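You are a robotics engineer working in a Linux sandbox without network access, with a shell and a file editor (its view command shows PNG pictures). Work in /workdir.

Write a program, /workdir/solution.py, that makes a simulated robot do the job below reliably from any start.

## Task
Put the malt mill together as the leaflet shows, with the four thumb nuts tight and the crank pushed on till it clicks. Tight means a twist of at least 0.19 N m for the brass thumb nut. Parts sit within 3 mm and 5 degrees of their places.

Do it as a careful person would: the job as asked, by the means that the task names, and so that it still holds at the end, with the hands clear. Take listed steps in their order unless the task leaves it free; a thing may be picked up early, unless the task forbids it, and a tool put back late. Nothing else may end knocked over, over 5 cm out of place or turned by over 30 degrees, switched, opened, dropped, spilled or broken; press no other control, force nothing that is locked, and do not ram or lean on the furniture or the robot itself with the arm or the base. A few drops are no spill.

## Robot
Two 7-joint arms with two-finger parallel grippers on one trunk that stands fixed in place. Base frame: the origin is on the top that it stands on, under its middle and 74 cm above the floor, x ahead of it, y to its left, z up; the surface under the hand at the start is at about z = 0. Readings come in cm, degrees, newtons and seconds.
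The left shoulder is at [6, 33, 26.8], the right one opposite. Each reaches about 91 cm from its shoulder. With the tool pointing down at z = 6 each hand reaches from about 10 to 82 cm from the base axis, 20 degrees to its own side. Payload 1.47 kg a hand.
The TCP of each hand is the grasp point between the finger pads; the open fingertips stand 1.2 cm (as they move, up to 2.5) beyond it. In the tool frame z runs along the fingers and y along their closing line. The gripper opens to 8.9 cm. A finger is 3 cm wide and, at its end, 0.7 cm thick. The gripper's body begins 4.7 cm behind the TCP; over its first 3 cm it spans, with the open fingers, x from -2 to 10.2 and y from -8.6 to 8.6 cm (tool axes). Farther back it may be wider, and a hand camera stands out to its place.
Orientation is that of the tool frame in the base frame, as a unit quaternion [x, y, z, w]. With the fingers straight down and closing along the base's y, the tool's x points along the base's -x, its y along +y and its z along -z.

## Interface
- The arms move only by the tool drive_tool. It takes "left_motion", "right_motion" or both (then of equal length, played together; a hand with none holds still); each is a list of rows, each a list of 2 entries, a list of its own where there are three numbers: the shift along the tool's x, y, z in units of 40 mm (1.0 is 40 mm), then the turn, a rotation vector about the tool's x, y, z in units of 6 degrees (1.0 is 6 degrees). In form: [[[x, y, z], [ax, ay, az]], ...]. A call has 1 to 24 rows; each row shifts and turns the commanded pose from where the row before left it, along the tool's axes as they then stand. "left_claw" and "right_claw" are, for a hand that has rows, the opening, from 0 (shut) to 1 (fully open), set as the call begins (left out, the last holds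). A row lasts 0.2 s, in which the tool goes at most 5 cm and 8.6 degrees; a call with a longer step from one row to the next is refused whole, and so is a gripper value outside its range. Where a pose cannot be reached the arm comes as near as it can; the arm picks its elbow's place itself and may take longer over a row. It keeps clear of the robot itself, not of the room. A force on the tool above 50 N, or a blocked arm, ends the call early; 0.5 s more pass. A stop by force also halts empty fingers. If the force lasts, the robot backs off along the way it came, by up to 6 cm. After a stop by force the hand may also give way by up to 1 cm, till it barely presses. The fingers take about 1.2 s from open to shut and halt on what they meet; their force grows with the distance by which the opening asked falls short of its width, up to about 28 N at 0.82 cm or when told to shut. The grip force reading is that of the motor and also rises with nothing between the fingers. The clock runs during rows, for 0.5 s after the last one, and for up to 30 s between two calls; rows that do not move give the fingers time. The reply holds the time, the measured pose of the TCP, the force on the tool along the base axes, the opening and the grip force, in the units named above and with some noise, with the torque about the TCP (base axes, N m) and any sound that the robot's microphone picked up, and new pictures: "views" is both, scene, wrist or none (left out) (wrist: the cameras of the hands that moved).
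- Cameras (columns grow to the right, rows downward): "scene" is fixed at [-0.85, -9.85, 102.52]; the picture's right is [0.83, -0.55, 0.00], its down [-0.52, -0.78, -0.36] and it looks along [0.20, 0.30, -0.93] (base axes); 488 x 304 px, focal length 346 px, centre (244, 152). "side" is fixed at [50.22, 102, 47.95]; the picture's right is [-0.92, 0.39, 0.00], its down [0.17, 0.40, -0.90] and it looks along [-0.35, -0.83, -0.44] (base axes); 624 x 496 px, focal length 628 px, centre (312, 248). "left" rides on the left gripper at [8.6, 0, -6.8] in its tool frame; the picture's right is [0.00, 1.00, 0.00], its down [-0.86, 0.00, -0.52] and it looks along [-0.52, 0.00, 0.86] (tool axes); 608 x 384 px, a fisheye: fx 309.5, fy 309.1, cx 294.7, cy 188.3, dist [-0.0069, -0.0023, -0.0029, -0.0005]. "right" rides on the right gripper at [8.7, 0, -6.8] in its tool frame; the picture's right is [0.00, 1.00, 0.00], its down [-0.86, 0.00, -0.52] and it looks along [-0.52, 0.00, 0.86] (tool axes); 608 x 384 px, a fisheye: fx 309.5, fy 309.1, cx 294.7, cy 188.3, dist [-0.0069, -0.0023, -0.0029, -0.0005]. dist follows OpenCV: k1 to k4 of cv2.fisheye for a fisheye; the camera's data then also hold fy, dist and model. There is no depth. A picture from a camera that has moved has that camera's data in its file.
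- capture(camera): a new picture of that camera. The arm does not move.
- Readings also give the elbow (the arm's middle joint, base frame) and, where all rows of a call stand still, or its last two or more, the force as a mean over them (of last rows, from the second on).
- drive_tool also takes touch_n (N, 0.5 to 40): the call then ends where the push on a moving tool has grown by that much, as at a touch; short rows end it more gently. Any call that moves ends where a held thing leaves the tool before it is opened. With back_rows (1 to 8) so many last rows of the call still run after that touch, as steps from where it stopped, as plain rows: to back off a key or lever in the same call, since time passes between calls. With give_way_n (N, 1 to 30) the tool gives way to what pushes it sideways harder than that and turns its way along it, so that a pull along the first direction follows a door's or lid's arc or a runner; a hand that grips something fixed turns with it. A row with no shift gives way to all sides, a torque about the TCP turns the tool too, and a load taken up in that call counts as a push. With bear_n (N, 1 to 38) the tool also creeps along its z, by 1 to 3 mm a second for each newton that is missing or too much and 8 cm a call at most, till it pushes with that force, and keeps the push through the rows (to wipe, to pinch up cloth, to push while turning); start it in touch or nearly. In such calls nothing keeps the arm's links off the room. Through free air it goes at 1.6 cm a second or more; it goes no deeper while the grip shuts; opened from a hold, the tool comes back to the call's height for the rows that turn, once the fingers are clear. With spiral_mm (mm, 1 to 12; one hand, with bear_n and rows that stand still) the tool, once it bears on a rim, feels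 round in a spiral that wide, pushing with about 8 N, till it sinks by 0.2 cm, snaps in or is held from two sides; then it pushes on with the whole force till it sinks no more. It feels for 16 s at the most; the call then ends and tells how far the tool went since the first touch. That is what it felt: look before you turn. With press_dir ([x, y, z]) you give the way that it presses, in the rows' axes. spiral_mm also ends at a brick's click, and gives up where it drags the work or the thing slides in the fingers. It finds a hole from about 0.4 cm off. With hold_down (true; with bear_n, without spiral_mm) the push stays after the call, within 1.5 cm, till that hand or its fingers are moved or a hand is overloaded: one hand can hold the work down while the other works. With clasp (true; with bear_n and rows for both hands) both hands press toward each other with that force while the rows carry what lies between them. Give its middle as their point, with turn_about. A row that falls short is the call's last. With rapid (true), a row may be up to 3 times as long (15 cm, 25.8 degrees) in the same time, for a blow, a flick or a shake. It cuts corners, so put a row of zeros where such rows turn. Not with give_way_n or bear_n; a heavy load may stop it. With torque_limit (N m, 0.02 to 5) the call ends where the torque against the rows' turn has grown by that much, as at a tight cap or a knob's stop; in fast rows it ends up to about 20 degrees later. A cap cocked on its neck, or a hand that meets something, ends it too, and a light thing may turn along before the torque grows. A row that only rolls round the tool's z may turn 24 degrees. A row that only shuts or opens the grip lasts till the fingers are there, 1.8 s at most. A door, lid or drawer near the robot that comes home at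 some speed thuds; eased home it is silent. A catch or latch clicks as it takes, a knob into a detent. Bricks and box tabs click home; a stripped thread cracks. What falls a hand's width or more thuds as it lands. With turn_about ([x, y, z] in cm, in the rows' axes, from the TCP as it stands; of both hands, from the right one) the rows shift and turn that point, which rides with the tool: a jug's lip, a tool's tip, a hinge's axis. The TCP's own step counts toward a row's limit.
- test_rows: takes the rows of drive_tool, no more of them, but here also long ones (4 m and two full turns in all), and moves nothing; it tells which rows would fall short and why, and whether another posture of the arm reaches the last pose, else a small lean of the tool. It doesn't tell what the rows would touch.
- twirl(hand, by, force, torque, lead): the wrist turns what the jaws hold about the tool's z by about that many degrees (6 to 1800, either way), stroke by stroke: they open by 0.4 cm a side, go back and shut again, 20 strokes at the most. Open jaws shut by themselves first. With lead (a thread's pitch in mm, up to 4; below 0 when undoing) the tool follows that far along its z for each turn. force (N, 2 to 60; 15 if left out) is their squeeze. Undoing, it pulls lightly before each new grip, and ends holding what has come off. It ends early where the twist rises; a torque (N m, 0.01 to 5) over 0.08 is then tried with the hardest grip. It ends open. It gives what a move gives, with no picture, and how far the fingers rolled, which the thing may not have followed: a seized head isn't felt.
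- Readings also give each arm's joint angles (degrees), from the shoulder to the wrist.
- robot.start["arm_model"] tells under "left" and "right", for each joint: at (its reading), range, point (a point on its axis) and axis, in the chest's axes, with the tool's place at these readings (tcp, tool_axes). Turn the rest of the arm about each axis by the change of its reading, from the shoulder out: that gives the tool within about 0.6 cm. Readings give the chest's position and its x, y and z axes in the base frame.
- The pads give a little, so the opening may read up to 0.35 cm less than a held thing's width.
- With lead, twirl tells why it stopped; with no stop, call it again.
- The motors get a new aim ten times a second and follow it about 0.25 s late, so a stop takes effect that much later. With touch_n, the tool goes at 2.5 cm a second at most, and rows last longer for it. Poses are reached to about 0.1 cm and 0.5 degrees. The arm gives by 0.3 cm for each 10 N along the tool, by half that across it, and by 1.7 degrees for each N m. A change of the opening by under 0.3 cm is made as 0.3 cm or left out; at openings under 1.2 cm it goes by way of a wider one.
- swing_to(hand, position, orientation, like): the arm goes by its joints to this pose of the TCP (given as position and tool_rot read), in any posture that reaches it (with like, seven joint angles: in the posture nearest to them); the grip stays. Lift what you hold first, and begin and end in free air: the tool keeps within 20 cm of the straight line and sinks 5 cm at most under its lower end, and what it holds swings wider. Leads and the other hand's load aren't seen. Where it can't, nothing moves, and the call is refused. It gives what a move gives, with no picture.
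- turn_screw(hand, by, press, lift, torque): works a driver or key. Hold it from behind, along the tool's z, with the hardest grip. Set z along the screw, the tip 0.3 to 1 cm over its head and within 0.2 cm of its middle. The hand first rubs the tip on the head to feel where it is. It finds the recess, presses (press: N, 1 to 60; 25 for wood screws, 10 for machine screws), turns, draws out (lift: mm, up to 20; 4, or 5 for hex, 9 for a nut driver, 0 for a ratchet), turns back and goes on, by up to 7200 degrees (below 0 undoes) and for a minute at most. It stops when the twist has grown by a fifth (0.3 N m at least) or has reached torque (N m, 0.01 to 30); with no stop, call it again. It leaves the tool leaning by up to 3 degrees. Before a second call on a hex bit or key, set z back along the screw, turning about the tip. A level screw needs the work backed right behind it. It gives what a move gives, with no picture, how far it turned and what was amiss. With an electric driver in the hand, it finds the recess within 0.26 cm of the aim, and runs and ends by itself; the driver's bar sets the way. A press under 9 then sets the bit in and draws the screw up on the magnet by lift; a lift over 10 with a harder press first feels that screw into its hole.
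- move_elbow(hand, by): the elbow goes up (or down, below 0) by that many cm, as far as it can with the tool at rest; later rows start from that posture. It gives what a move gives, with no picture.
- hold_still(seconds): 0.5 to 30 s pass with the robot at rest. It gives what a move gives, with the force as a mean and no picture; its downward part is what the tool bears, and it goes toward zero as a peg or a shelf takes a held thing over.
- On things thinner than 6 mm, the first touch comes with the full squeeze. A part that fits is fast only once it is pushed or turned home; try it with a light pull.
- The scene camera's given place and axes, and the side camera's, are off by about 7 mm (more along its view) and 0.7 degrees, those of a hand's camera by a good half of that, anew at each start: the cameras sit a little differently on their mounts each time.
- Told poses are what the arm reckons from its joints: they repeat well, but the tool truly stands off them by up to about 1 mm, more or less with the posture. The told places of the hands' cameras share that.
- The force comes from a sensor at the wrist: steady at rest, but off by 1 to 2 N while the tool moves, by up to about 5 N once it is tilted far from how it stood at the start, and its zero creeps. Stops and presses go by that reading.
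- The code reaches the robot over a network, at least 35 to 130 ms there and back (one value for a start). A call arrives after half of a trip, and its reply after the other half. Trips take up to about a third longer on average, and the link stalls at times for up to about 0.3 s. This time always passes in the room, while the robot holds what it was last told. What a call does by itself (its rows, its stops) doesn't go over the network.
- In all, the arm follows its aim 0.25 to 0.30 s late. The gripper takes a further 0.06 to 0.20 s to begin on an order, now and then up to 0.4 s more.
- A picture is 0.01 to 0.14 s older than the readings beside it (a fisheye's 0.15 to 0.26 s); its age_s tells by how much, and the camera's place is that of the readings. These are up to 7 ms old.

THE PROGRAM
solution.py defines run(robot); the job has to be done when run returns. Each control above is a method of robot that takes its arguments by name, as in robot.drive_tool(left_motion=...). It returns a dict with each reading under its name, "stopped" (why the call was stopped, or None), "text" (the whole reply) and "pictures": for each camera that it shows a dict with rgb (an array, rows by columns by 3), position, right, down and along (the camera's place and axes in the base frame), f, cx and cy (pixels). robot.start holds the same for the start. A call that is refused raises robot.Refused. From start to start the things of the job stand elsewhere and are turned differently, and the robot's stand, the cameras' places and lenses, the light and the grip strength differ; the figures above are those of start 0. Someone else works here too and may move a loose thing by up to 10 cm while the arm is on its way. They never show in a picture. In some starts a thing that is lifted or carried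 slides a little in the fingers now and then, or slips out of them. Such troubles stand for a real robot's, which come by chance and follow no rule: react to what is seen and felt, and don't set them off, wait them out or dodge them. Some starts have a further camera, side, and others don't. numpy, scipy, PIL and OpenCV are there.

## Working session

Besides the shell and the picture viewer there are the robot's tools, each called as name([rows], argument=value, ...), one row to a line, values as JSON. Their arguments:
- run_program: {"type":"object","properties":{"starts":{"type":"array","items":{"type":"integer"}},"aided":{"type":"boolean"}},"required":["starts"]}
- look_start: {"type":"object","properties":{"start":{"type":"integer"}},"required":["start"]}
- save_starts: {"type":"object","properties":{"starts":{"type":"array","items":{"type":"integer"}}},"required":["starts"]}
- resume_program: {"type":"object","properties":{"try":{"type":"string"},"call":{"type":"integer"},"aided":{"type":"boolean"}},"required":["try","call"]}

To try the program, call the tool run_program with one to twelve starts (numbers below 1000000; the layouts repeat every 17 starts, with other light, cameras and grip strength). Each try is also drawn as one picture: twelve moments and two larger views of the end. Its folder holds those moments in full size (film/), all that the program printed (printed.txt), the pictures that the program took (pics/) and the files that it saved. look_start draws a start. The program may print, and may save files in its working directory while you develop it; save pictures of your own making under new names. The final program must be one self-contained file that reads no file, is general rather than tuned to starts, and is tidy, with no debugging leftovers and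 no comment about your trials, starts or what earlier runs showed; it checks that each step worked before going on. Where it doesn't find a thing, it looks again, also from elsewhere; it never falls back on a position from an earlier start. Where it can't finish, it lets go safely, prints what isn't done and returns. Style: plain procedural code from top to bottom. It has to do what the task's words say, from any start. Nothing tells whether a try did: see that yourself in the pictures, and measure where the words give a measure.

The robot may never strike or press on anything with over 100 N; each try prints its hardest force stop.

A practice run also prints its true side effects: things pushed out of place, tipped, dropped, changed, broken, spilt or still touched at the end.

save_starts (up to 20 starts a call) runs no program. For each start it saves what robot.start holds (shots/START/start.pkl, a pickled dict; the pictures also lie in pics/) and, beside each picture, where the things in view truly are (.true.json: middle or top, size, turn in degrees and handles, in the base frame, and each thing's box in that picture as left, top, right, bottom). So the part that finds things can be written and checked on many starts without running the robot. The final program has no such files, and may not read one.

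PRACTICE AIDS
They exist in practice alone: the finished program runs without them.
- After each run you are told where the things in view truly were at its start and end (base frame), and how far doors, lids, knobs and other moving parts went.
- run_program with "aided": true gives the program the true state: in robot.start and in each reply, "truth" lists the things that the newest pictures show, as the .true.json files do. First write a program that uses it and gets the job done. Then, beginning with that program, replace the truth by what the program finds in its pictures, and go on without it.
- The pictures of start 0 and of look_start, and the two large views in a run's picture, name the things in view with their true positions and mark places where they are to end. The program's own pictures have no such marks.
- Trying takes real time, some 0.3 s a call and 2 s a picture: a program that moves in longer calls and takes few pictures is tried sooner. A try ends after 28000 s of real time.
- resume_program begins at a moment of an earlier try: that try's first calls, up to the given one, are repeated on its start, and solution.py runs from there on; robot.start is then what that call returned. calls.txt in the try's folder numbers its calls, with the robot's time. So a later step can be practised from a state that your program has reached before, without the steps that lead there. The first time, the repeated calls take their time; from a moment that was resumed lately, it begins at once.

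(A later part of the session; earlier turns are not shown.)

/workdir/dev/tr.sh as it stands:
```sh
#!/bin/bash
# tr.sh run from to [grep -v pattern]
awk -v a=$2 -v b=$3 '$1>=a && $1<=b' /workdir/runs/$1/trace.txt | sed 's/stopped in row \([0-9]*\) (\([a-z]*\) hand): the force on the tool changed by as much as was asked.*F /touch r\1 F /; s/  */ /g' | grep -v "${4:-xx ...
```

run_program(starts=[286,287,288,289,290,291,292,293,294,295,296,297])

```text
start 286: the program ran to its end; ended at 1257 s after 607 calls; force stops 0; side effects: mill nut2 on the floor; picture: runs/042_start286/film.png
truly, at the start (base frame, cm): mill frame middle [28.8, 25.7, 7.3], turned -87.0 degrees; bronze bearing block middle [44.4, 13.3, 1.1], turned 7.0 degrees; black bearing bar middle [43.8, 26.9, 1.4], turned 142.0 degrees; bronze bearing block middle [20.8, 44.6, 1.1], turned -87.0 degrees; black bearing bar middle [37.1, 48.4, 1.4], turned -80.0 degrees; long drive roller middle [21.1, -2.3, 2.2], turned 169.0 degrees; short idler roller middle [28.2, -2.4, 2.2], turned 169.0 degrees; grain hopper middle [20.5, 57.2, 5.0], turned 86.0 degrees; brass thumb nut middle [30.6, 39.5, 0.9], turned 136.0 degrees; brass thumb nut middle [15.9, 23.1, 0.9], turned 138.0 degrees; brass thumb nut middle [13.0, 17.8, 0.9], turned -152.0 degrees; brass thumb nut middle [11.8, 8.3, 0.9], turned -157.0 degrees; red handled crank middle [46.4, -0.6, 1.2], turned 13.0 degrees; roller cradle middle [24.7, -1.8, 1.1], turned -101.0 degrees; mill leaflet middle [59.7, 30.7, 13.3], turned -90.0 degrees; red banded airlock middle [42.2, 73.5, 5.5], turned 90.0 degrees
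truly, at the end (base frame, cm): mill frame middle [31.2, 19.1, 7.3], turned -72.0 degrees; bronze bearing block middle [29.4, 24.8, 9.9], turned 109.0 degrees; black bearing bar middle [33.1, 13.4, 12.4], turned 109.0 degrees; bronze bearing block middle [33.1, 13.4, 9.9], turned -71.0 degrees; black bearing bar middle [29.4, 24.8, 12.4], turned -73.0 degrees; long drive roller middle [30.1, 17.6, 11.0], turned 18.0 degrees; short idler roller middle [32.8, 19.6, 11.0], turned -162.0 degrees; grain hopper middle [20.5, 57.2, 5.0], turned 86.0 degrees; brass thumb nut middle [37.6, 14.9, 14.0], turned 133.0 degrees; brass thumb nut middle [28.5, 11.9, 14.0], turned 127.0 degrees; brass thumb nut middle [-24.9, -7.9, -73.1], turned 27.0 degrees; brass thumb nut middle [24.7, 23.3, 14.0], turned -171.0 degrees; red handled crank middle [46.4, -0.6, 1.2], turned 13.0 degrees; yellow bung middle [20.7, 73.5, 1.6], turned 90.0 degrees; red bung middle [20.7, 80.5, 1.6], turned 90.0 degrees; blue dust cap middle [28.0, 73.5, 0.6], turned 90.0 degrees
#241 Mishap: stopped (right hand): the held thing left the tool; the commanded pose is now the measured one
#366 Mishap: the nut is not where it was
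#540 Mishap: the fingers cannot get round the nut
#571 Mishap: no nut is in sight
#575 Mishap: no nut is in sight
#580 Mishap: no nut is in sight
#585 Mishap: no nut is in sight
#589 Mishap: no nut is in sight
#591 Mishap: no nut is in sight
#593 Mishap: no nut is in sight
#595 Mishap: no nut is in sight
#597 Mishap: no nut is in sight
#599 Mishap: no nut is in sight
#601 Mishap: no nut is in sight
#603 Mishap: no nut is in sight
#604 Not done: thumb nut, nut tightened, nut tightened, nut tightened, nut tightened, hopper, crank, crank left hanging down

start 287: the program ran to its end; ended at 1249 s after 720 calls; force stops 0; side effects: none; picture: runs/042_start287/film.png
truly, at the start (base frame, cm): mill frame middle [25.8, 14.9, 7.3], turned -91.0 degrees; bronze bearing block middle [17.1, 43.1, 1.1], turned 169.0 degrees; black bearing bar middle [38.2, 20.6, 1.4], turned 173.0 degrees; bronze bearing block middle [10.2, 15.6, 1.1], turned 137.0 degrees; black bearing bar middle [27.3, 34.6, 1.4], turned -93.0 degrees; long drive roller middle [15.6, -13.8, 2.2], turned 174.0 degrees; short idler roller middle [22.6, -13.3, 2.2], turned 174.0 degrees; grain hopper middle [33.0, 47.3, 5.0], turned 161.0 degrees; brass thumb nut middle [6.2, -5.9, 0.9], turned 83.0 degrees; brass thumb nut middle [29.8, -0.2, 0.9], turned 174.0 degrees; brass thumb nut middle [22.7, 1.9, 0.9], turned 112.0 degrees; brass thumb nut middle [32.7, -11.0, 0.9], turned -164.0 degrees; red handled crank middle [41.4, -11.0, 1.2], turned -6.0 degrees; mill leaflet middle [54.1, 17.0, 13.3], turned -90.0 degrees; roller cradle middle [19.1, -12.9, 1.1], turned -96.0 degrees; red banded airlock middle [37.2, 63.5, 5.5], turned 90.0 degrees
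truly, at the end (base frame, cm): mill frame middle [27.0, 14.2, 7.3], turned -90.0 degrees; bronze bearing block middle [27.0, 8.2, 9.9], turned 90.0 degrees; black bearing bar middle [27.0, 20.2, 12.4], turned 90.0 degrees; bronze bearing block middle [27.0, 20.2, 9.9], turned 90.0 degrees; black bearing bar middle [27.0, 8.3, 12.4], turned -90.0 degrees; long drive roller middle [25.4, 13.2, 11.0], turned -180.0 degrees; short idler roller middle [28.6, 14.2, 11.0], turned -180.0 degrees; grain hopper middle [27.0, 14.2, 17.6], turned 89.0 degrees; brass thumb nut middle [31.8, 20.2, 13.4], turned 174.0 degrees; brass thumb nut middle [31.8, 8.2, 13.4], turned -178.0 degrees; brass thumb nut middle [22.2, 8.2, 13.4], turned 86.0 degrees; brass thumb nut middle [22.2, 20.2, 13.4], turned -158.0 degrees; red handled crank middle [25.6, 0.4, 7.3], turned 0.0 degrees; blue banded airlock middle [37.2, 70.5, 5.5], turned 90.0 degrees; blue bung middle [15.7, 77.5, 1.6], turned 90.0 degrees; yellow banded airlock middle [37.2, 77.5, 5.5], turned 90.0 degrees
#720 The mill is put together.

start 288: the program ran to its end; ended at 1195 s after 654 calls; force stops 0; side effects: none; picture: runs/042_start288/film.png
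truly, at the start (base frame, cm): mill frame middle [30.1, 23.4, 7.3], turned 14.0 degrees; bronze bearing block middle [8.7, 16.4, 1.1], turned -89.0 degrees; black bearing bar middle [47.3, 30.8, 1.4], turned 178.0 degrees; bronze bearing block middle [27.8, 46.7, 1.1], turned -9.0 degrees; black bearing bar middle [31.3, 36.5, 1.4], turned -90.0 degrees; long drive roller middle [21.0, -9.9, 2.2], turned 172.0 degrees; short idler roller middle [28.1, -9.7, 2.2], turned 172.0 degrees; grain hopper middle [39.6, 52.7, 5.0], turned -95.0 degrees; brass thumb nut middle [32.4, 8.2, 0.9], turned 26.0 degrees; brass thumb nut middle [5.3, 10.3, 0.9], turned -70.0 degrees; brass thumb nut middle [8.7, 22.9, 0.9], turned -58.0 degrees; brass thumb nut middle [26.8, 7.5, 0.9], turned 27.0 degrees; red handled crank middle [42.4, 5.1, 1.2], turned 19.0 degrees; mill leaflet middle [60.1, 10.4, 13.3], turned -89.0 degrees; red banded airlock middle [42.2, 68.5, 5.5], turned 90.0 degrees; roller cradle middle [24.5, -9.2, 1.1], turned -98.0 degrees
truly, at the end (base frame, cm): mill frame middle [32.2, 22.0, 7.3], turned -78.0 degrees; bronze bearing block middle [31.0, 28.0, 9.9], turned 102.0 degrees; black bearing bar middle [31.0, 28.0, 12.4], turned -78.0 degrees; bronze bearing block middle [33.6, 16.1, 9.9], turned -78.0 degrees; black bearing bar middle [33.6, 16.1, 12.4], turned -78.0 degrees; long drive roller middle [31.0, 20.7, 11.0], turned -168.0 degrees; short idler roller middle [33.9, 22.3, 11.0], turned -168.0 degrees; grain hopper middle [32.2, 22.0, 17.6], turned -78.0 degrees; brass thumb nut middle [28.8, 15.2, 13.4], turned 10.0 degrees; brass thumb nut middle [26.3, 26.9, 13.4], turned -113.0 degrees; brass thumb nut middle [35.7, 28.9, 13.4], turned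 -14.0 degrees; brass thumb nut middle [38.2, 17.2, 13.4], turned -4.0 degrees; red handled crank middle [33.7, 8.2, 7.3], turned 14.0 degrees; red bung middle [20.7, 75.5, 1.6], turned 90.0 degrees; yellow bung middle [20.7, 68.5, 1.6], turned 90.0 degrees; yellow dust cap middle [28.0, 75.5, 0.6], turned 90.0 degrees
#654 The mill is put together.

start 289: the program ran to its end; ended at 1106 s after 584 calls; force stops 0; side effects: none; picture: runs/042_start289/film.png
truly, at the start (base frame, cm): mill frame middle [33.3, 16.6, 7.3], turned 94.0 degrees; bronze bearing block middle [20.6, 33.4, 1.1], turned -56.0 degrees; black bearing bar middle [36.3, 33.8, 1.4], turned 90.0 degrees; bronze bearing block middle [17.9, 45.5, 1.1], turned 85.0 degrees; black bearing bar middle [36.1, 38.5, 1.4], turned -100.0 degrees; long drive roller middle [21.9, -10.5, 2.2], turned 169.0 degrees; short idler roller middle [29.0, -10.7, 2.2], turned 169.0 degrees; grain hopper middle [40.4, 54.5, 5.0], turned 32.0 degrees; brass thumb nut middle [5.9, -7.8, 0.9], turned 116.0 degrees; brass thumb nut middle [10.0, 16.8, 0.9], turned -28.0 degrees; brass thumb nut middle [5.8, 10.8, 0.9], turned -66.0 degrees; brass thumb nut middle [17.0, 7.4, 0.9], turned 160.0 degrees; red handled crank middle [41.3, -3.8, 1.2], turned -25.0 degrees; red banded airlock middle [42.2, 68.5, 5.5], turned 90.0 degrees; white airlock bell middle [34.7, 68.5, 2.1], turned 90.0 degrees; blue banded airlock middle [42.2, 75.5, 5.5], turned 90.0 degrees
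truly, at the end (base frame, cm): mill frame middle [28.6, 15.1, 7.3], turned -62.0 degrees; bronze bearing block middle [25.9, 20.4, 9.9], turned -62.0 degrees; black bearing bar middle [25.8, 20.4, 12.4], turned 119.0 degrees; bronze bearing block middle [31.6, 9.8, 9.9], turned 118.0 degrees; black bearing bar middle [31.5, 9.8, 12.4], turned -62.0 degrees; long drive roller middle [27.8, 13.5, 11.0], turned -152.0 degrees; short idler roller middle [30.2, 15.7, 11.0], turned -152.0 degrees; grain hopper middle [28.7, 15.0, 17.6], turned 119.0 degrees; brass thumb nut middle [30.0, 22.7, 13.4], turned 115.0 degrees; brass thumb nut middle [27.2, 7.6, 13.4], turned -164.0 degrees; brass thumb nut middle [35.7, 12.1, 13.4], turned -124.0 degrees; brass thumb nut middle [21.5, 18.2, 13.4], turned 117.0 degrees; red handled crank middle [33.9, 2.2, 7.3], turned 35.0 degrees; red bung middle [20.7, 75.5, 1.6], turned 90.0 degrees; yellow bung middle [20.7, 68.5, 1.6], turned 90.0 degrees; yellow dust cap middle [28.0, 75.5, 0.6], turned 90.0 degrees
#584 The mill is put together.

start 290: the program ran to its end; ended at 1068 s after 591 calls; force stops 0; side effects: none; picture: runs/042_start290/film.png
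truly, at the start (base frame, cm): mill frame middle [27.8, 21.1, 7.3], turned 3.0 degrees; bronze bearing block middle [9.2, 12.5, 1.1], turned -33.0 degrees; black bearing bar middle [39.3, 8.0, 1.4], turned 87.0 degrees; bronze bearing block middle [42.6, 28.6, 1.1], turned -8.0 degrees; black bearing bar middle [39.7, 40.0, 1.4], turned -66.0 degrees; long drive roller middle [17.9, -5.7, 2.2], turned -167.0 degrees; short idler roller middle [24.4, -2.9, 2.2], turned -167.0 degrees; grain hopper middle [42.4, 52.2, 5.0], turned -1.0 degrees; brass thumb nut middle [43.7, 16.2, 0.9], turned -84.0 degrees; brass thumb nut middle [23.5, 33.8, 0.9], turned 90.0 degrees; brass thumb nut middle [8.1, 24.7, 0.9], turned 27.0 degrees; brass thumb nut middle [30.3, 35.9, 0.9], turned -126.0 degrees; red handled crank middle [36.0, -10.0, 1.2], turned 9.0 degrees; mill leaflet middle [59.0, 20.8, 13.3], turned -89.0 degrees; roller cradle middle [21.0, -3.7, 1.1], turned -77.0 degrees; red banded airlock middle [42.2, 68.5, 5.5], turned 90.0 degrees
truly, at the end (base frame, cm): mill frame middle [30.2, 18.9, 7.3], turned -84.0 degrees; bronze bearing block middle [30.9, 13.0, 9.9], turned -83.0 degrees; black bearing bar middle [29.7, 24.8, 12.4], turned 96.0 degrees; bronze bearing block middle [29.7, 24.9, 9.9], turned -84.0 degrees; black bearing bar middle [30.9, 13.0, 12.4], turned -83.0 degrees; long drive roller middle [28.9, 17.7, 11.0], turned -174.0 degrees; short idler roller middle [31.9, 19.1, 11.0], turned 6.0 degrees; grain hopper middle [30.3, 18.9, 17.6], turned 97.0 degrees; brass thumb nut middle [24.8, 24.4, 13.4], turned -163.0 degrees; brass thumb nut middle [26.1, 12.5, 13.4], turned 9.0 degrees; brass thumb nut middle [34.4, 25.4, 13.4], turned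 41.0 degrees; brass thumb nut middle [35.6, 13.5, 13.4], turned -175.0 degrees; red handled crank middle [30.3, 5.0, 7.3], turned 7.0 degrees; white airlock bell middle [34.7, 68.5, 2.1], turned 90.0 degrees; blue banded airlock middle [42.2, 75.5, 5.5], turned 90.0 degrees; red banded airlock middle [42.2, 68.5, 5.5], turned 90.0 degrees
#591 The mill is put together.

start 291: the program ran to its end; ended at 1146 s after 652 calls; force stops 0; side effects: none; picture: runs/042_start291/film.png
truly, at the start (base frame, cm): mill frame middle [22.4, 28.0, 7.3], turned -85.0 degrees; bronze bearing block middle [13.6, 40.1, 1.1], turned -88.0 degrees; black bearing bar middle [32.6, 40.0, 1.4], turned -86.0 degrees; bronze bearing block middle [33.6, 46.3, 1.1], turned -93.0 degrees; black bearing bar middle [42.3, 58.3, 1.4], turned 166.0 degrees; long drive roller middle [19.6, -3.7, 2.2], turned -175.0 degrees; short idler roller middle [26.5, -1.9, 2.2], turned -175.0 degrees; grain hopper middle [19.3, 58.0, 5.0], turned -14.0 degrees; brass thumb nut middle [7.6, 23.1, 0.9], turned -161.0 degrees; brass thumb nut middle [29.9, 15.4, 0.9], turned 59.0 degrees; brass thumb nut middle [10.4, 0.6, 0.9], turned -173.0 degrees; brass thumb nut middle [37.0, 26.1, 0.9], turned 178.0 degrees; red handled crank middle [40.1, 6.8, 1.2], turned 20.0 degrees; mill leaflet middle [58.8, 26.3, 13.3], turned -87.0 degrees; red banded airlock middle [42.2, 73.5, 5.5], turned 90.0 degrees; roller cradle middle [22.9, -2.2, 1.1], turned -85.0 degrees
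truly, at the end (base frame, cm): mill frame middle [29.1, 18.9, 7.3], turned -47.0 degrees; bronze bearing block middle [33.2, 14.6, 9.9], turned -48.0 degrees; black bearing bar middle [25.1, 23.4, 12.4], turned -47.0 degrees; bronze bearing block middle [25.2, 23.3, 9.9], turned -47.0 degrees; black bearing bar middle [33.2, 14.6, 12.4], turned 132.0 degrees; long drive roller middle [28.8, 17.1, 11.0], turned -137.0 degrees; short idler roller middle [30.4, 20.0, 11.0], turned -137.0 degrees; grain hopper middle [29.1, 18.9, 17.6], turned -47.0 degrees; brass thumb nut middle [29.7, 11.2, 13.4], turned 150.0 degrees; brass thumb nut middle [21.5, 20.1, 13.4], turned 76.0 degrees; brass thumb nut middle [28.6, 26.6, 13.4], turned 143.0 degrees; brass thumb nut middle [36.7, 17.7, 13.4], turned 103.0 degrees; red handled crank middle [37.4, 7.6, 7.3], turned -138.0 degrees; yellow bung middle [20.7, 73.5, 1.6], turned 90.0 degrees; red bung middle [20.7, 80.5, 1.6], turned 90.0 degrees; blue dust cap middle [28.0, 73.5, 0.6], turned 90.0 degrees
#573 Mishap: the crank is not where it was
#652 The mill is put together.

start 292: the program ran to its end; ended at 1528 s after 780 calls; force stops 0; side effects: none; picture: runs/042_start292/film.png
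truly, at the start (base frame, cm): mill frame middle [18.4, 19.1, 7.3], turned 93.0 degrees; bronze bearing block middle [23.7, 40.8, 1.1], turned 50.0 degrees; black bearing bar middle [33.7, 28.6, 1.4], turned -123.0 degrees; bronze bearing block middle [42.6, 32.9, 1.1], turned -177.0 degrees; black bearing bar middle [40.1, 16.1, 1.4], turned -62.0 degrees; long drive roller middle [21.6, -8.0, 2.2], turned -178.0 degrees; short idler roller middle [28.5, -6.6, 2.2], turned -178.0 degrees; grain hopper middle [30.0, 53.9, 5.0], turned -178.0 degrees; brass thumb nut middle [43.5, 22.8, 0.9], turned -11.0 degrees; brass thumb nut middle [37.0, 37.2, 0.9], turned -95.0 degrees; brass thumb nut middle [12.6, 4.6, 0.9], turned 84.0 degrees; brass thumb nut middle [29.4, 7.4, 0.9], turned -82.0 degrees; red handled crank middle [38.9, 1.8, 1.2], turned -2.0 degrees; mill leaflet middle [60.0, 21.5, 13.3], turned -90.0 degrees; red banded airlock middle [42.2, 68.5, 5.5], turned 90.0 degrees; white airlock bell middle [34.7, 68.5, 2.1], turned 90.0 degrees
truly, at the end (base frame, cm): mill frame middle [27.0, 15.0, 7.3], turned -60.0 degrees; bronze bearing block middle [30.0, 9.9, 9.9], turned -60.0 degrees; black bearing bar middle [30.0, 9.8, 12.4], turned -60.0 degrees; bronze bearing block middle [24.0, 20.2, 9.9], turned 119.0 degrees; black bearing bar middle [24.0, 20.2, 12.4], turned -60.0 degrees; long drive roller middle [26.2, 13.3, 11.0], turned -150.0 degrees; short idler roller middle [28.3, 15.9, 11.0], turned 30.0 degrees; grain hopper middle [27.1, 14.9, 17.6], turned -60.0 degrees; brass thumb nut middle [25.8, 7.4, 13.4], turned -99.0 degrees; brass thumb nut middle [28.2, 22.6, 13.4], turned -153.0 degrees; brass thumb nut middle [34.1, 12.2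, 13.4], turned 60.0 degrees; brass thumb nut middle [19.9, 17.8, 13.4], turned -38.0 degrees; red handled crank middle [32.6, 2.3, 7.3], turned -151.0 degrees; yellow bung middle [20.7, 68.5, 1.6], turned 90.0 degrees; blue bung middle [20.7, 82.5, 1.6], turned 90.0 degrees; yellow dust cap middle [28.0, 75.5, 0.6], turned 90.0 degrees
#137 Mishap: stopped (left hand): the held thing left the tool; the commanded pose is now the measured one
#179 Mishap: the block on its side has slipped out of the fingers
#340 Mishap: the bar is not where it was
#659 Mishap: the hopper has slipped out of the fingers
#779 The mill is put together.

start 293: the program ran to its end; ended at 1049 s after 579 calls; force stops 0; side effects: none; picture: runs/042_start293/film.png
truly, at the start (base frame, cm): mill frame middle [28.5, 20.1, 7.3], turned -93.0 degrees; bronze bearing block middle [6.5, 19.6, 1.1], turned -142.0 degrees; black bearing bar middle [37.0, 36.0, 1.4], turned -46.0 degrees; bronze bearing block middle [20.9, 38.3, 1.1], turned 25.0 degrees; black bearing bar middle [42.5, 10.0, 1.4], turned -31.0 degrees; long drive roller middle [18.2, -10.6, 2.2], turned -170.0 degrees; short idler roller middle [24.9, -8.2, 2.2], turned -170.0 degrees; grain hopper middle [34.4, 55.3, 5.0], turned 155.0 degrees; brass thumb nut middle [15.0, 25.2, 0.9], turned 175.0 degrees; brass thumb nut middle [44.2, 26.5, 0.9], turned -106.0 degrees; brass thumb nut middle [51.8, -3.8, 0.9], turned 4.0 degrees; brass thumb nut middle [12.6, 5.1, 0.9], turned -86.0 degrees; red handled crank middle [35.2, -9.4, 1.2], turned -2.0 degrees; red banded airlock middle [42.2, 68.5, 5.5], turned 90.0 degrees; mill leaflet middle [59.1, 22.0, 13.3], turned -90.0 degrees; white airlock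 bell middle [34.7, 68.5, 2.1], turned 90.0 degrees
truly, at the end (base frame, cm): mill frame middle [29.1, 15.1, 7.3], turned -60.0 degrees; bronze bearing block middle [26.1, 20.4, 9.9], turned 121.0 degrees; black bearing bar middle [26.1, 20.4, 12.4], turned -60.0 degrees; bronze bearing block middle [32.2, 10.0, 9.9], turned -59.0 degrees; black bearing bar middle [32.2, 10.0, 12.4], turned -59.0 degrees; long drive roller middle [28.4, 13.5, 11.0], turned -149.0 degrees; short idler roller middle [30.6, 16.0, 11.0], turned -149.0 degrees; grain hopper middle [29.2, 15.2, 17.6], turned 120.0 degrees; brass thumb nut middle [30.2, 22.7, 13.4], turned 148.0 degrees; brass thumb nut middle [36.3, 12.4, 13.4], turned 166.0 degrees; brass thumb nut middle [28.0, 7.5, 13.4], turned -59.0 degrees; brass thumb nut middle [22.0, 17.9, 13.4], turned -81.0 degrees; red handled crank middle [34.9, 2.5, 7.3], turned 33.0 degrees; yellow bung middle [20.7, 68.5, 1.6], turned 90.0 degrees; yellow dust cap middle [28.0, 75.5, 0.6], turned 90.0 degrees; blue dust cap middle [28.0, 68.5, 0.6], turned 90.0 degrees
#578 The mill is put together.

start 294: the program ran to its end; ended at 1122 s after 608 calls; force stops 0; side effects: none; picture: runs/042_start294/film.png
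truly, at the start (base frame, cm): mill frame middle [25.4, 13.3, 7.3], turned -174.0 degrees; bronze bearing block middle [29.3, 29.8, 1.1], turned -5.0 degrees; black bearing bar middle [42.1, 17.8, 1.4], turned -171.0 degrees; bronze bearing block middle [33.5, 39.9, 1.1], turned -89.0 degrees; black bearing bar middle [41.8, 51.5, 1.4], turned -1.0 degrees; long drive roller middle [21.0, -9.4, 2.2], turned -167.0 degrees; short idler roller middle [27.6, -6.7, 2.2], turned -167.0 degrees; grain hopper middle [29.0, 54.1, 5.0], turned -118.0 degrees; brass thumb nut middle [20.3, 35.4, 0.9], turned -107.0 degrees; brass thumb nut middle [12.3, 19.7, 0.9], turned -63.0 degrees; brass thumb nut middle [40.7, 6.7, 0.9], turned 168.0 degrees; brass thumb nut middle [7.7, -0.3, 0.9], turned -142.0 degrees; red handled crank middle [40.0, -3.0, 1.2], turned 4.0 degrees; red banded airlock middle [42.2, 68.5, 5.5], turned 90.0 degrees; mill leaflet middle [56.5, 15.9, 13.3], turned -90.0 degrees; white airlock bell middle [34.7, 68.5, 2.1], turned 90.0 degrees
truly, at the end (base frame, cm): mill frame middle [28.9, 16.1, 7.3], turned -60.0 degrees; bronze bearing block middle [25.8, 21.2, 9.9], turned 120.0 degrees; black bearing bar middle [25.9, 21.2, 12.4], turned 120.0 degrees; bronze bearing block middle [31.8, 10.9, 9.9], turned -60.0 degrees; black bearing bar middle [31.9, 10.8, 12.4], turned -60.0 degrees; long drive roller middle [28.0, 14.3, 11.0], turned -150.0 degrees; short idler roller middle [30.2, 16.9, 11.0], turned -150.0 degrees; grain hopper middle [28.8, 16.0, 17.6], turned -60.0 degrees; brass thumb nut middle [27.7, 8.5, 13.4], turned 164.0 degrees; brass thumb nut middle [36.0, 13.3, 13.4], turned -91.0 degrees; brass thumb nut middle [21.7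, 18.9, 13.4], turned -156.0 degrees; brass thumb nut middle [30.0, 23.7, 13.4], turned -106.0 degrees; red handled crank middle [34.5, 3.3, 7.3], turned 31.0 degrees; blue banded airlock middle [42.2, 75.5, 5.5], turned 90.0 degrees; red banded airlock middle [42.2, 68.5, 5.5], turned 90.0 degrees; airlock stand middle [42.2, 75.5, 1.8], turned -90.0 degrees
#608 The mill is put together.

start 295: the program ran to its end; ended at 1152 s after 617 calls; force stops 0; side effects: none; picture: runs/042_start295/film.png
truly, at the start (base frame, cm): mill frame middle [21.4, 24.7, 7.3], turned -97.0 degrees; bronze bearing block middle [33.8, 28.8, 1.1], turned 6.0 degrees; black bearing bar middle [18.6, 51.5, 1.4], turned -163.0 degrees; bronze bearing block middle [7.8, 19.7, 1.1], turned 16.0 degrees; black bearing bar middle [31.6, 40.6, 1.4], turned -102.0 degrees; long drive roller middle [10.3, -4.9, 2.2], turned -173.0 degrees; short idler roller middle [17.1, -2.8, 2.2], turned -173.0 degrees; grain hopper middle [38.3, 56.5, 5.0], turned 6.0 degrees; brass thumb nut middle [39.8, 26.9, 0.9], turned -146.0 degrees; brass thumb nut middle [27.8, 8.7, 0.9], turned -25.0 degrees; brass thumb nut middle [45.3, -1.5, 0.9], turned -3.0 degrees; brass thumb nut middle [5.6, 9.9, 0.9], turned 134.0 degrees; red handled crank middle [37.6, 7.7, 1.2], turned 2.0 degrees; red banded airlock middle [37.2, 73.5, 5.5], turned 90.0 degrees; mill leaflet middle [55.3, 24.2, 13.3], turned -90.0 degrees; white airlock bell middle [29.7, 73.5, 2.1], turned 90.0 degrees
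truly, at the end (base frame, cm): mill frame middle [28.4, 14.0, 7.3], turned -60.0 degrees; bronze bearing block middle [31.4, 8.8, 9.9], turned 120.0 degrees; black bearing bar middle [31.4, 8.8, 12.4], turned 120.0 degrees; bronze bearing block middle [25.4, 19.2, 9.9], turned 120.0 degrees; black bearing bar middle [25.4, 19.2, 12.4], turned -60.0 degrees; long drive roller middle [27.6, 12.3, 11.0], turned -150.0 degrees; short idler roller middle [29.8, 14.8, 11.0], turned -150.0 degrees; grain hopper middle [28.4, 13.9, 17.6], turned -60.0 degrees; brass thumb nut middle [35.6, 11.3, 13.4], turned 175.0 degrees; brass thumb nut middle [21.2, 16.8, 13.4], turned 8.0 degrees; brass thumb nut middle [27.3, 6.4, 13.4], turned 26.0 degrees; brass thumb nut middle [29.5, 21.6, 13.4], turned 167.0 degrees; red handled crank middle [34.0, 1.2, 7.3], turned -152.0 degrees; red banded airlock middle [37.2, 73.5, 5.5], turned 90.0 degrees; white airlock bell middle [29.7, 73.5, 2.1], turned 90.0 degrees; red bung middle [15.7, 80.5, 1.6], turned 90.0 degrees
#223 Mishap: stopped (left hand): the held thing left the tool; the commanded pose is now the measured one
#617 The mill is put together.

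start 296: the program ran to its end; ended at 1115 s after 620 calls; force stops 0; side effects: none; picture: runs/042_start296/film.png
truly, at the start (base frame, cm): mill frame middle [27.7, 27.0, 7.3], turned -94.0 degrees; bronze bearing block middle [15.9, 41.8, 1.1], turned -118.0 degrees; black bearing bar middle [31.1, 44.4, 1.4], turned -86.0 degrees; bronze bearing block middle [42.5, 19.9, 1.1], turned -23.0 degrees; black bearing bar middle [45.9, 50.5, 1.4], turned -4.0 degrees; long drive roller middle [21.6, 0.2, 2.2], turned -179.0 degrees; short idler roller middle [28.6, 1.5, 2.2], turned -179.0 degrees; grain hopper middle [29.9, 56.9, 5.0], turned 177.0 degrees; brass thumb nut middle [31.6, 14.7, 0.9], turned 136.0 degrees; brass thumb nut middle [12.1, 13.7, 0.9], turned 133.0 degrees; brass thumb nut middle [41.3, 41.5, 0.9], turned 159.0 degrees; brass thumb nut middle [7.0, 8.1, 0.9], turned 63.0 degrees; red handled crank middle [39.9, -2.8, 1.2], turned -15.0 degrees; mill leaflet middle [59.1, 27.0, 13.3], turned -90.0 degrees; red banded airlock middle [42.2, 73.5, 5.5], turned 90.0 degrees; roller cradle middle [25.0, 1.4, 1.1], turned -89.0 degrees
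truly, at the end (base frame, cm): mill frame middle [33.0, 24.1, 7.3], turned -65.0 degrees; bronze bearing block middle [35.6, 18.7, 9.9], turned -65.0 degrees; black bearing bar middle [35.6, 18.7, 12.4], turned 115.0 degrees; bronze bearing block middle [30.5, 29.5, 9.9], turned -65.0 degrees; black bearing bar middle [30.5, 29.6, 12.4], turned -65.0 degrees; long drive roller middle [32.1, 22.5, 11.0], turned -155.0 degrees; short idler roller middle [34.5, 24.8, 11.0], turned -155.0 degrees; grain hopper middle [33.0, 24.0, 17.6], turned 115.0 degrees; brass thumb nut middle [39.9, 20.7, 13.4], turned -139.0 degrees; brass thumb nut middle [31.2, 16.6, 13.4], turned 69.0 degrees; brass thumb nut middle [26.1, 27.5, 13.4], turned 105.0 degrees; brass thumb nut middle [34.8, 31.6, 13.4], turned 74.0 degrees; red handled crank middle [37.5, 10.9, 7.3], turned -156.0 degrees; yellow bung middle [20.7, 73.5, 1.6], turned 90.0 degrees; yellow dust cap middle [28.0, 80.5, 0.6], turned 90.0 degrees; white airlock bell middle [34.7, 73.5, 2.1], turned 90.0 degrees
#620 The mill is put together.

start 297: the program ran to its end; ended at 1504 s after 807 calls; force stops 0; side effects: none; picture: runs/042_start297/film.png
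truly, at the start (base frame, cm): mill frame middle [26.6, 27.1, 7.3], turned 116.0 degrees; bronze bearing block middle [6.7, 40.8, 1.1], turned -80.0 degrees; black bearing bar middle [36.4, 45.1, 1.4], turned -117.0 degrees; bronze bearing block middle [7.3, 20.5, 1.1], turned 179.0 degrees; black bearing bar middle [10.2, 49.0, 1.4], turned 91.0 degrees; long drive roller middle [14.7, 2.4, 2.2], turned -180.0 degrees; short idler roller middle [21.7, 3.7, 2.2], turned -180.0 degrees; grain hopper middle [37.8, 60.0, 5.0], turned -26.0 degrees; brass thumb nut middle [-1.8, 7.4, 0.9], turned 107.0 degrees; brass thumb nut middle [43.1, 0.8, 0.9], turned 53.0 degrees; brass thumb nut middle [32.6, 7.3, 0.9], turned -3.0 degrees; brass thumb nut middle [28.8, 12.5, 0.9], turned -77.0 degrees; red handled crank middle [32.7, -3.8, 1.2], turned 9.0 degrees; red banded airlock middle [37.2, 73.5, 5.5], turned 90.0 degrees; mill leaflet middle [54.1, 27.0, 13.3], turned -90.0 degrees; white airlock bell middle [29.7, 73.5, 2.1], turned 90.0 degrees
truly, at the end (base frame, cm): mill frame middle [32.0, 22.1, 7.3], turned -78.0 degrees; bronze bearing block middle [33.2, 16.3, 9.9], turned -79.0 degrees; black bearing bar middle [30.9, 28.0, 12.4], turned -79.0 degrees; bronze bearing block middle [30.9, 28.0, 9.9], turned 101.0 degrees; black bearing bar middle [33.2, 16.3, 12.4], turned 101.0 degrees; long drive roller middle [30.7, 20.8, 11.0], turned -169.0 degrees; short idler roller middle [33.6, 22.4, 11.0], turned -169.0 degrees; grain hopper middle [32.0, 22.1, 17.6], turned -79.0 degrees; brass thumb nut middle [28.5, 15.3, 13.4], turned 95.0 degrees; brass thumb nut middle [26.1, 27.1, 13.4], turned 100.0 degrees; brass thumb nut middle [37.9, 17.2, 13.4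], turned -19.0 degrees; brass thumb nut middle [35.5, 29.0, 13.4], turned -45.0 degrees; red handled crank middle [33.2, 8.3, 7.3], turned -176.0 degrees; yellow bung middle [15.7, 73.5, 1.6], turned 90.0 degrees; red banded airlock middle [37.2, 73.5, 5.5], turned 90.0 degrees; white airlock bell middle [29.7, 73.5, 2.1], turned 90.0 degrees
#34 Mishap: the nut has slipped out of the fingers
#56 Mishap: the frame has slipped out of the fingers
#125 Mishap: the block has slipped out of the fingers
#807 The mill is put together.
```

```bash
cd /workdir; dev/tr.sh 042_start286 225 300 "text:\|match sight\|search nut" | head -90; echo ...; dev/tr.sh 042_start286 345 575 "text:\|match sight\|search nut" | cut -c1-150 | head -150
```

```text
 226 419 STOP touch r5 F [-0.8, -1.4, 0.3] T [0.01, 0.02, 0.0]
 227 427 STOP stopped in row 1 (right hand): it sank and bears again, or is held from two sides; the commanded pose is now t F [-1.0, -0.3, 1.0] T [0.07, -0.01, 0.01]
 227 427 inserted [ 0.1 -0.15 -0. 0.26 0.66 0.44] F [-0.02 -1.05 1. ] T [0.07, -0.01, 0.01]
 230 430 match mount_part nut 0.70 60 off [ -6.16 -4.87 13.37 -0.02 -1.11 -30.02]
 230 430 STEP mount_part nut
 230 430 plan plan_from nut [30.62 39.5 ] ('left', 23, 'pitch 0', array([37.7, 14.7])) 0.4s
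 230 430 plan plan_from nut [15.92 23.14] ('right', 27, 'pitch 0', array([37.7, 14.7])) 0.3s
 230 430 plan plan_from nut [13.02 17.8 ] ('right', 16, 'pitch 0', array([37.7, 14.7])) 0.3s
 234 436 match take nut 0.83 60 [12.97 17.69 -0.03] -119.6
 237 439 match take nut 0.81 60 [12.97 17.69 -0.02] -118.7
 239 443 took nut right 2.48 27.80
 241 446 STOP stopped (right hand): the held thing left the tool; the commanded pose is now the measured one F [-0.1, -0.6, 0.2] T [0.1, -0.01, -0.01]
 241 446 PRINT Mishap: stopped (right hand): the held thing left the tool; the commanded pose is now the measured one
 245 452 identify 1 nut on its rim 0.41 [26.7 26.95 3.38] -73 1.2s
 247 456 identify 1 nut on its rim 0.51 [24.05 25.72 2.58] -68 1.3s
 247 456 path right 0.80 1 0.0s
 251 466 path left 0.80 1 0.0s
 255 475 identify 2 nut 0 [24.05 25.72 2.58] -68 0.1s
 255 475 path left 0.80 1 0.0s
 259 485 identify 1 nut on its rim 0.47 [25.77 14.41 3.35] -168 1.2s
 264 496 identify 2 nut on its rim 0.28 [27.04 12.68 2.95] 175 1.3s
 264 496 path left 0.80 2 0.0s
 267 504 path right 1.80 2 0.1s
 270 510 identify 1 tipped nut 0.74 [23.38 -5.41 2.82] -94 1.3s
 270 510 path right 1.80 2 0.2s
 275 524 identify 2 nut on its rim 0.36 [23.72 -5.31 3.14] -101 2.0s
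 275 524 path right 0.80 1 0.0s
 278 532 identify 1 nut on its rim 0.33 [22.02 17.59 1.24] 38 1.1s
 280 540 identify 1 nut 0.42 [26.3 20.35 1.97] -0 1.1s
 282 545 identify 1 tipped nut 0.75 [25.71 26.63 2.33] -71 0.9s
 287 560 identify 2 nut on its rim 0.48 [23.92 24.01 2.72] 107 1.3s
 289 564 identify 1 nut on its rim 0.49 [20.61 3.35 3.25] 58 1.0s
 293 571 identify 2 nut on its rim 0.36 [24.33 4.81 3.07] -98 1.5s
 296 580 identify 1 nut on its rim 0.39 [38.11 25.12 3.29] -135 0.7s
 296 580 path left 0.80 1 0.0s
 300 590 identify 1 nut on its rim 0.51 [29.95 1.52 2.91] 78 0.9s
 300 590 path right 0.80 1 0.0s
...
 346 691 identify 1 nut on its rim 0.47 [28.17 -8.07 3.26] -101 0.8s
 346 691 path right 1.80 2 0.1s
 352 705 identify 2 nut on its rim 0.37 [27.75 -9.19 2.94] 55 1.3s
 352 705 path right 0.80 1 0.0s
 355 713 identify 1 nut on its rim 0.33 [57.08 68.19 1.18] -96 0.9s
 355 713 path left 0.80 1 0.0s
 358 722 identify 1 nut 0 [12.97 17.66 0. ] -119 0.1s
 358 722 plan plan_from nut [30.62 39.5 ] ('left', 23, 'pitch 0', array([37.7, 14.7])) 0.3s
 358 722 plan plan_from nut [15.92 23.14] ('right', 31, 'pitch 0', array([37.7, 14.7])) 0.2s
 358 722 path right 0.80 1 0.0s
 363 733 match take nut 0.71 60 [30.55 39.41 0.01] -150.3
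 366 736 match take nut 0.08 60 [30.56 39.41 0.01] -150.3
 366 736 PRINT Mishap: the nut is not where it was
 370 744 identify 1 nut on its rim 0.81 [34.79 26.15 3.19] 20 1.0s
 370 744 path left 0.80 1 0.0s
 373 752 path left 0.80 1 0.0s
 376 759 identify 2 tipped nut 0.25 [34.03 25.6 2.67] -60 1.1s
 376 759 identify 1 nut on its rim 0.81 [34.79 26.15 3.19] 20 0.9s
 376 759 path left 0.80 1 0.0s
 379 769 path left 0.80 1 0.0s
 382 777 identify 2 tipped nut 0.29 [34.32 23.72 2.01] 95 1.3s
 384 782 identify 1 nut 0.82 [29.96 45.94 0.11] -0 1.1s
 388 792 identify 2 nut 0.76 [29.78 45.79 0.02] 0 0.8s
 388 792 identify 1 nut on its rim 0.64 [35.27 24.86 3.18] 19 1.0s
 393 800 identify 2 nut on its rim 0.29 [33.64 25.61 3.34] -51 1.1s
 395 807 identify 1 nut on its rim 0.33 [38.4 24.81 3.4 ] -140 0.9s
 397 815 identify 1 nut on its rim 0.58 [51.15 39.26 3.02] -179 1.3s
 401 830 identify 2 tipped nut 0.37 [49.13 41.97 2.28] -14 1.5s
 401 830 path left 0.80 1 0.0s
 404 840 identify 1 tipped nut 0.37 [26.95 20.16 2.1 ] 109 1.1s
 406 845 identify 1 tipped nut 0.43 [40.28 70.13 0.57] 70 0.6s
 408 849 identify 1 nut 0 [12.97 17.66 0. ] -119 0.6s
 410 852 identify 1 nut on its rim 0.61 [51.4 41.88 2.24] -180 1.3s
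 415 866 identify 2 tipped nut 0.42 [49.3 43.82 2.49] -7 1.5s
 417 874 identify 1 tipped nut 0.68 [24.69 26.79 2.49] -71 0.9s
 421 885 identify 2 nut on its rim 0.51 [26.22 24.85 3.6 ] 108 1.2s
 421 885 path left 0.80 1 0.0s
 425 896 identify 1 nut on its rim 0.52 [24.34 26.11 3.34] -74 1.0s
 430 912 identify 2 nut on its rim 0.52 [23.7 23.95 2.61] 108 1.1s
 432 918 identify 1 tipped nut 0.50 [19.27 70.28 0.62] 59 0.6s
 436 925 identify 2 tipped nut 0.28 [21.68 71.98 0.18] -77 0.7s
 439 932 identify 1 nut on its rim 0.43 [30.13 -4.02 1.29] 176 1.3s
 441 939 identify 1 tipped nut 0.46 [33.71 23.4 2.27] 110 1.0s
 445 945 identify 2 nut 0 [33.71 23.4 2.27] 110 1.2s
 445 945 path left 0.80 1 0.0s
 446 950 path right 1.80 2 0.1s
 449 957 identify 1 tipped nut 0.75 [21.74 -5.25 2.62] -94 1.2s
 449 957 path right 1.80 2 0.1s
 454 971 identify 2 nut on its rim 0.36 [24.12 -5.41 2.87] -101 1.9s
 454 971 path right 0.80 1 0.0s
 457 981 identify 1 nut on its rim 0.53 [22.09 4.91 3.03] -123 1.1s
 457 981 path right 0.80 1 0.0s
 464 995 identify 2 nut on its rim 0.34 [23.49 2.39 3.68] 80 1.6s
 464 995 path left 0.80 2 0.0s
 469 1006 identify 1 nut on its rim 0.63 [30.69 1.48 3.09] 92 1.0s
 469 1006 path right 0.80 1 0.0s
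 477 1022 identify 2 nut on its rim 0.43 [29.72 3.8 1.2 ] -119 1.8s
 479 1028 identify 1 nut on its rim 0.45 [23.43 2.57 3.02] 75 1.0s
 479 1028 path left 0.80 1 0.0s
 481 1034 path right 1.80 2 0.1s
 486 1044 identify 1 nut on its rim 0.43 [28.15 -8.13 3.27] -101 0.9s
 486 1044 path right 1.80 3 0.1s
 486 1044 REFUSED swing_to it found no way there; nothing moved from [ 75. 83. -141. 122. 39. 145. 153.] to [ 65. 51. -146. 75. 35. 161. 163.] [ 29. -
 487 1047 REFUSED swing_to it found no way there; nothing moved from [ 72. 66. -143. 99. 37. 152. 161.] to [ 65. 51. -146. 75. 35. 161. 163.] [ 29. -2
 488 1048 REFUSED swing_to it found no way there; nothing moved from [ 67. 60. -145. 87. 36. 157. 160.] to [ 65. 51. -146. 75. 35. 161. 163.] [ 29. -2
 494 1058 identify 1 tipped nut 0.54 [ 29.47 -10.74 2. ] 88 0.8s
 494 1058 path right 0.80 1 0.0s
 497 1066 path right 0.80 1 0.0s
 500 1070 identify 2 tipped nut 0.30 [27.84 -7.11 2.58] -112 1.6s
 500 1070 path right 0.80 1 0.0s
 501 1074 path right 1.80 2 0.1s
 505 1084 identify 1 nut on its rim 0.46 [26.07 -8.11 1.25] -112 1.0s
 505 1084 path right 1.80 3 0.2s
 512 1098 identify 2 nut on its rim 0.35 [27.21 -9.35 2.99] 83 1.3s
 512 1098 plan plan_from nut [29.78 45.79] ('left', 18, 'pitch 0', array([37.7, 14.7])) 0.2s
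 512 1098 plan plan_from nut [15.92 23.14] ('right', 30, 'pitch 0', array([37.7, 14.7])) 0.3s
 512 1098 path right 0.80 1 0.0s
 517 1108 match take nut 0.83 60 [29.72 45.77 0.02] 179.9
 520 1112 match take nut 0.82 60 [29.78 45.77 0.08] 179.8
 522 1115 took nut left 2.48 28.20
 530 1126 STOP touch r7 F [-0.7, 0.0, 1.1] T [-0.03, -0.09, -0.02]
 530 1126 inserted [-0.02 0.06 0.17 -0.11 -0.12 -0.15] F [-0.22 -0.67 1.1 ] T [-0.03, -0.09, -0.02]
 533 1130 match mount_part nut 0.75 60 off [ 6.11 4.86 13.25 -1.42 -0.74 -119.98]
 533 1130 STEP mount_part nut
 533 1130 plan plan_from nut [15.92 23.14] ('right', 25, 'pitch 0', array([28.3, 12. ])) 0.2s
 533 1130 path left 0.80 1 0.0s
 539 1142 match take nut 0.74 60 [15.84 23.06 0. ] -120.4
 540 1142 test: right hand would fall short: row 4 (row 4: the arm would meet the robot's body; short by 1.8 cm and 0.0 degrees; no clear posture reac
 540 1142 PRINT Mishap: the fingers cannot get round the nut
 542 1145 path right 0.80 2 0.0s
 547 1155 plan plan_from nut [15.84 23.06] ('right', 26, 'pitch 0', array([28.3, 12. ])) 0.2s
 547 1155 path left 0.80 1 0.0s
 553 1166 match take nut 0.75 60 [15.91 23.04 0. ] -90.6
 556 1170 match take nut 0.71 60 [15.89 23.03 0.01] -91.8
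 558 1173 took nut right 2.60 27.90
 559 1174 path right 1.80 3 0.1s
 567 1187 STOP touch r7 F [0.0, -0.3, -0.5] T [0.03, 0.03, 0.0]
 568 1194 STOP stopped in row 1 (right hand): it sank and bears again, or is held from two sides; the commanded pose is now t F [-0.5, -0.4, 0.2] T [0
 568 1194 inserted [ 0.09 -0.11 0.1 0.01 0.9 0.55] F [ 0.23 -0.6 0.2 ] T [0.11, 0.02, 0.01]
 571 1197 match mount_part nut 0.69 60 off [ 5.97 -4.89 13.28 0.32 0.5 -30. ]
 571 1197 STEP mount_part nut
 571 1197 PRINT Mishap: no nut is in sight
 571 1197 path right 0.80 1 0.0s
 575 1207 PRINT Mishap: no nut is in sight
 575 1207 path left 0.80 1 0.0s
```

View /workdir/runs/042_start286/film.png

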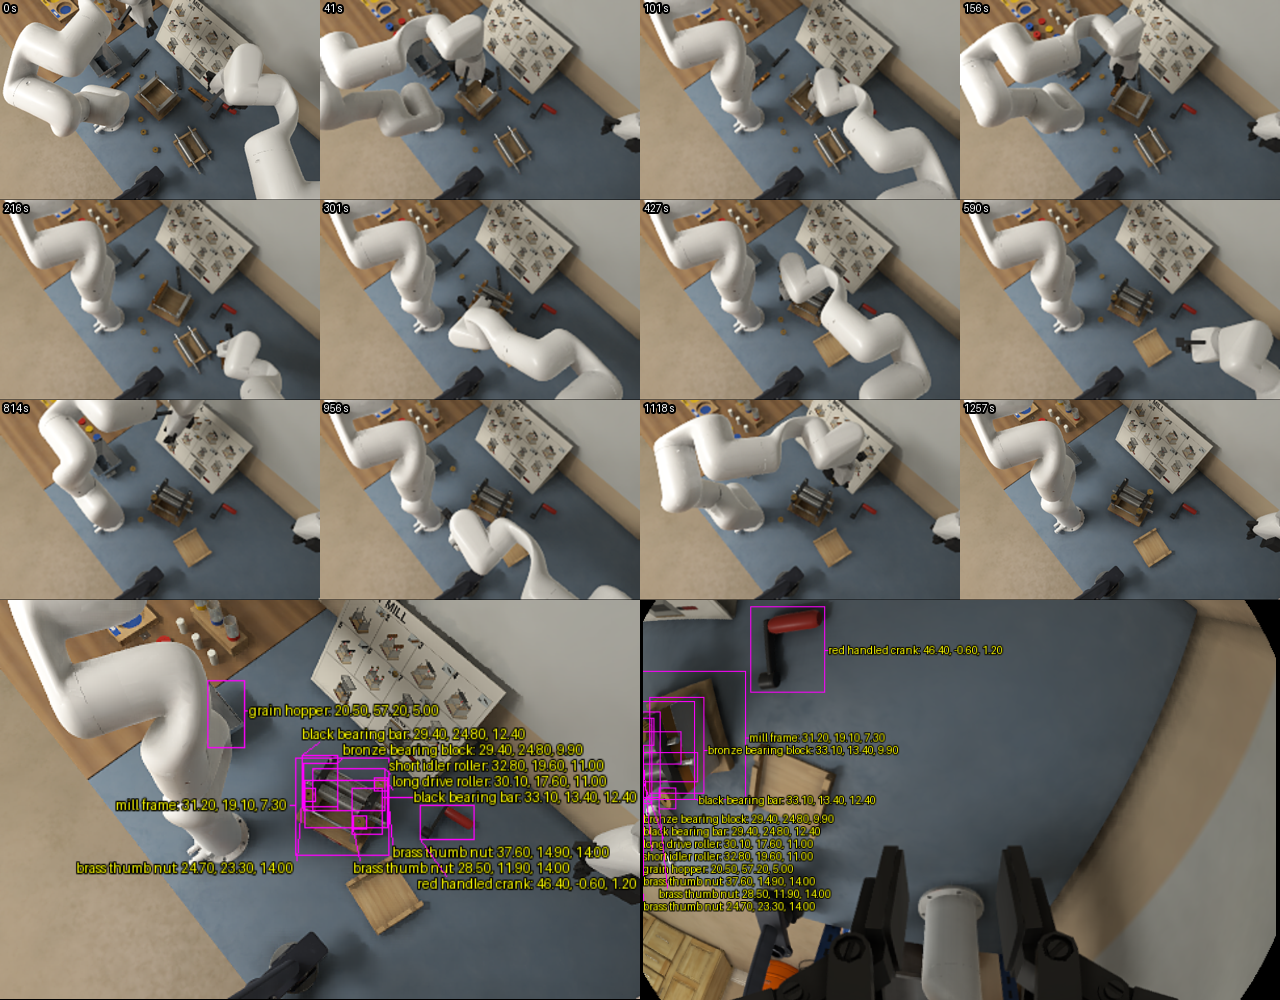

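```bash
cd /workdir; for r in 040 042; do echo "== $r"; for s in runs/${r}_start*; do awk -v s=$s '/STEP/{step=$4" "$5} /match sight_frame/{n[step]++} /it sank and bears|felt round|spiral|feels/{sp[step]++} /inserted/{ins[step]++} END{printf "%s ", substr(s,15); for(k in sp) printf "[spiral %s x%d] ",k,sp[k]; print ""}' $s/trace.txt; done; done; for s in runs/042_start*; do echo $s $(awk '/STEP mount_part hopper/{f=1} /STEP mount_crank/{f=0} f&&/inserted|Mishap/' $s/trace.txt | sed 's/  */ /g' | cut -c1-70) "| looks" $(ls $s/pics | grep -c png); done; grep -h twisted runs/042_start*/trace.txt | awk '$4>0.08{print $4}' | sort | uniq -c | tr '\n' ' '
```

```text
== 040
261 [spiral mount_part bar x1] 
262 [spiral mount_part nut x1] 
263 
265 [spiral mount_part nut x1] 
266 [spiral mount_part nut x2] 
267 [spiral mount_part bar x1] 
268 [spiral mount_part nut x3] 
269 [spiral mount_part nut x2] 
270 [spiral mount_part nut x1] 
271 [spiral mount_part bar x1] [spiral mount_part nut x3] [spiral mount_part block x1] 
272 [spiral mount_part idler x1] [spiral mount_part nut x1] 
273 
== 042
286 [spiral mount_part bar x1] [spiral mount_part nut x2] [spiral mount_part block x1] 
287 
288 [spiral mount_part bar x1] [spiral mount_part nut x3] 
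289 [spiral mount_part bar x1] [spiral mount_part nut x1] 
290 [spiral mount_part nut x2] 
291 [spiral mount_part bar x1] [spiral mount_part nut x1] [spiral mount_part block x1] 
292 [spiral mount_part drive x1] 
293 [spiral mount_part bar x1] 
294 
295 
296 [spiral mount_part bar x1] [spiral mount_part nut x3] 
297 [spiral mount_part nut x1] 
runs/042_start286 | looks 172
runs/042_start287 652 1153 inserted [-0.09 -0.08 0.11 -0. 0.27 -0.23] F [-0.6 -0.11 -1. | looks 98
runs/042_start288 586 1109 inserted [-0.02 0.02 0.07 -0.17 0.08 0.21] F [-0.34 0.28 -1. | looks 86
runs/042_start289 511 1006 inserted [ 0.03 0.11 0.22 0.27 -0.06 0.05] F [-0.24 0.82 -0. | looks 83
runs/042_start290 524 977 inserted [ 0.01 0.1 0.21 0.2 -0.11 0.18] F [-0.45 1.26 -0.6 ] | looks 87
runs/042_start291 566 1030 inserted [ 0.04 0.02 0.09 -0.08 -0.08 0.03] F [-0.54 -0.59 0 | looks 96
runs/042_start292 659 1290 PRINT Mishap: the hopper has slipped out of the fingers 709 1433 inserted [-0. -0.01 -0.09 0.11 0.21 0.15] F [-0.1 -1.21 -1.1 | looks 131
runs/042_start293 507 956 inserted [-0.02 0.03 0.05 0.11 -0.01 -0.14] F [ 0.86 0.09 -1. | looks 83
runs/042_start294 534 1022 inserted [ 0.11 0.01 0.04 0.06 0.01 -0.02] F [-0.75 0.09 -0. | looks 89
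runs/042_start295 544 1044 inserted [ 0.07 0.05 0.12 -0.3 -0.22 -0.07] F [-0.35 0.78 -1 | looks 90
runs/042_start296 552 1022 inserted [ 0.02 -0. 0.13 -0.14 -0.05 -0.09] F [ 0.13 0.27 -0 | looks 90
runs/042_start297 740 1415 inserted [ 0.02 -0.03 0.11 -0. 0.09 0.19] F [-0.66 0.75 -1.1 | looks 115
      1 0.31       1 0.34       5 0.35      16 0.36       8 0.37       8 0.38       2 0.39       2 0.40       1 0.42 
```

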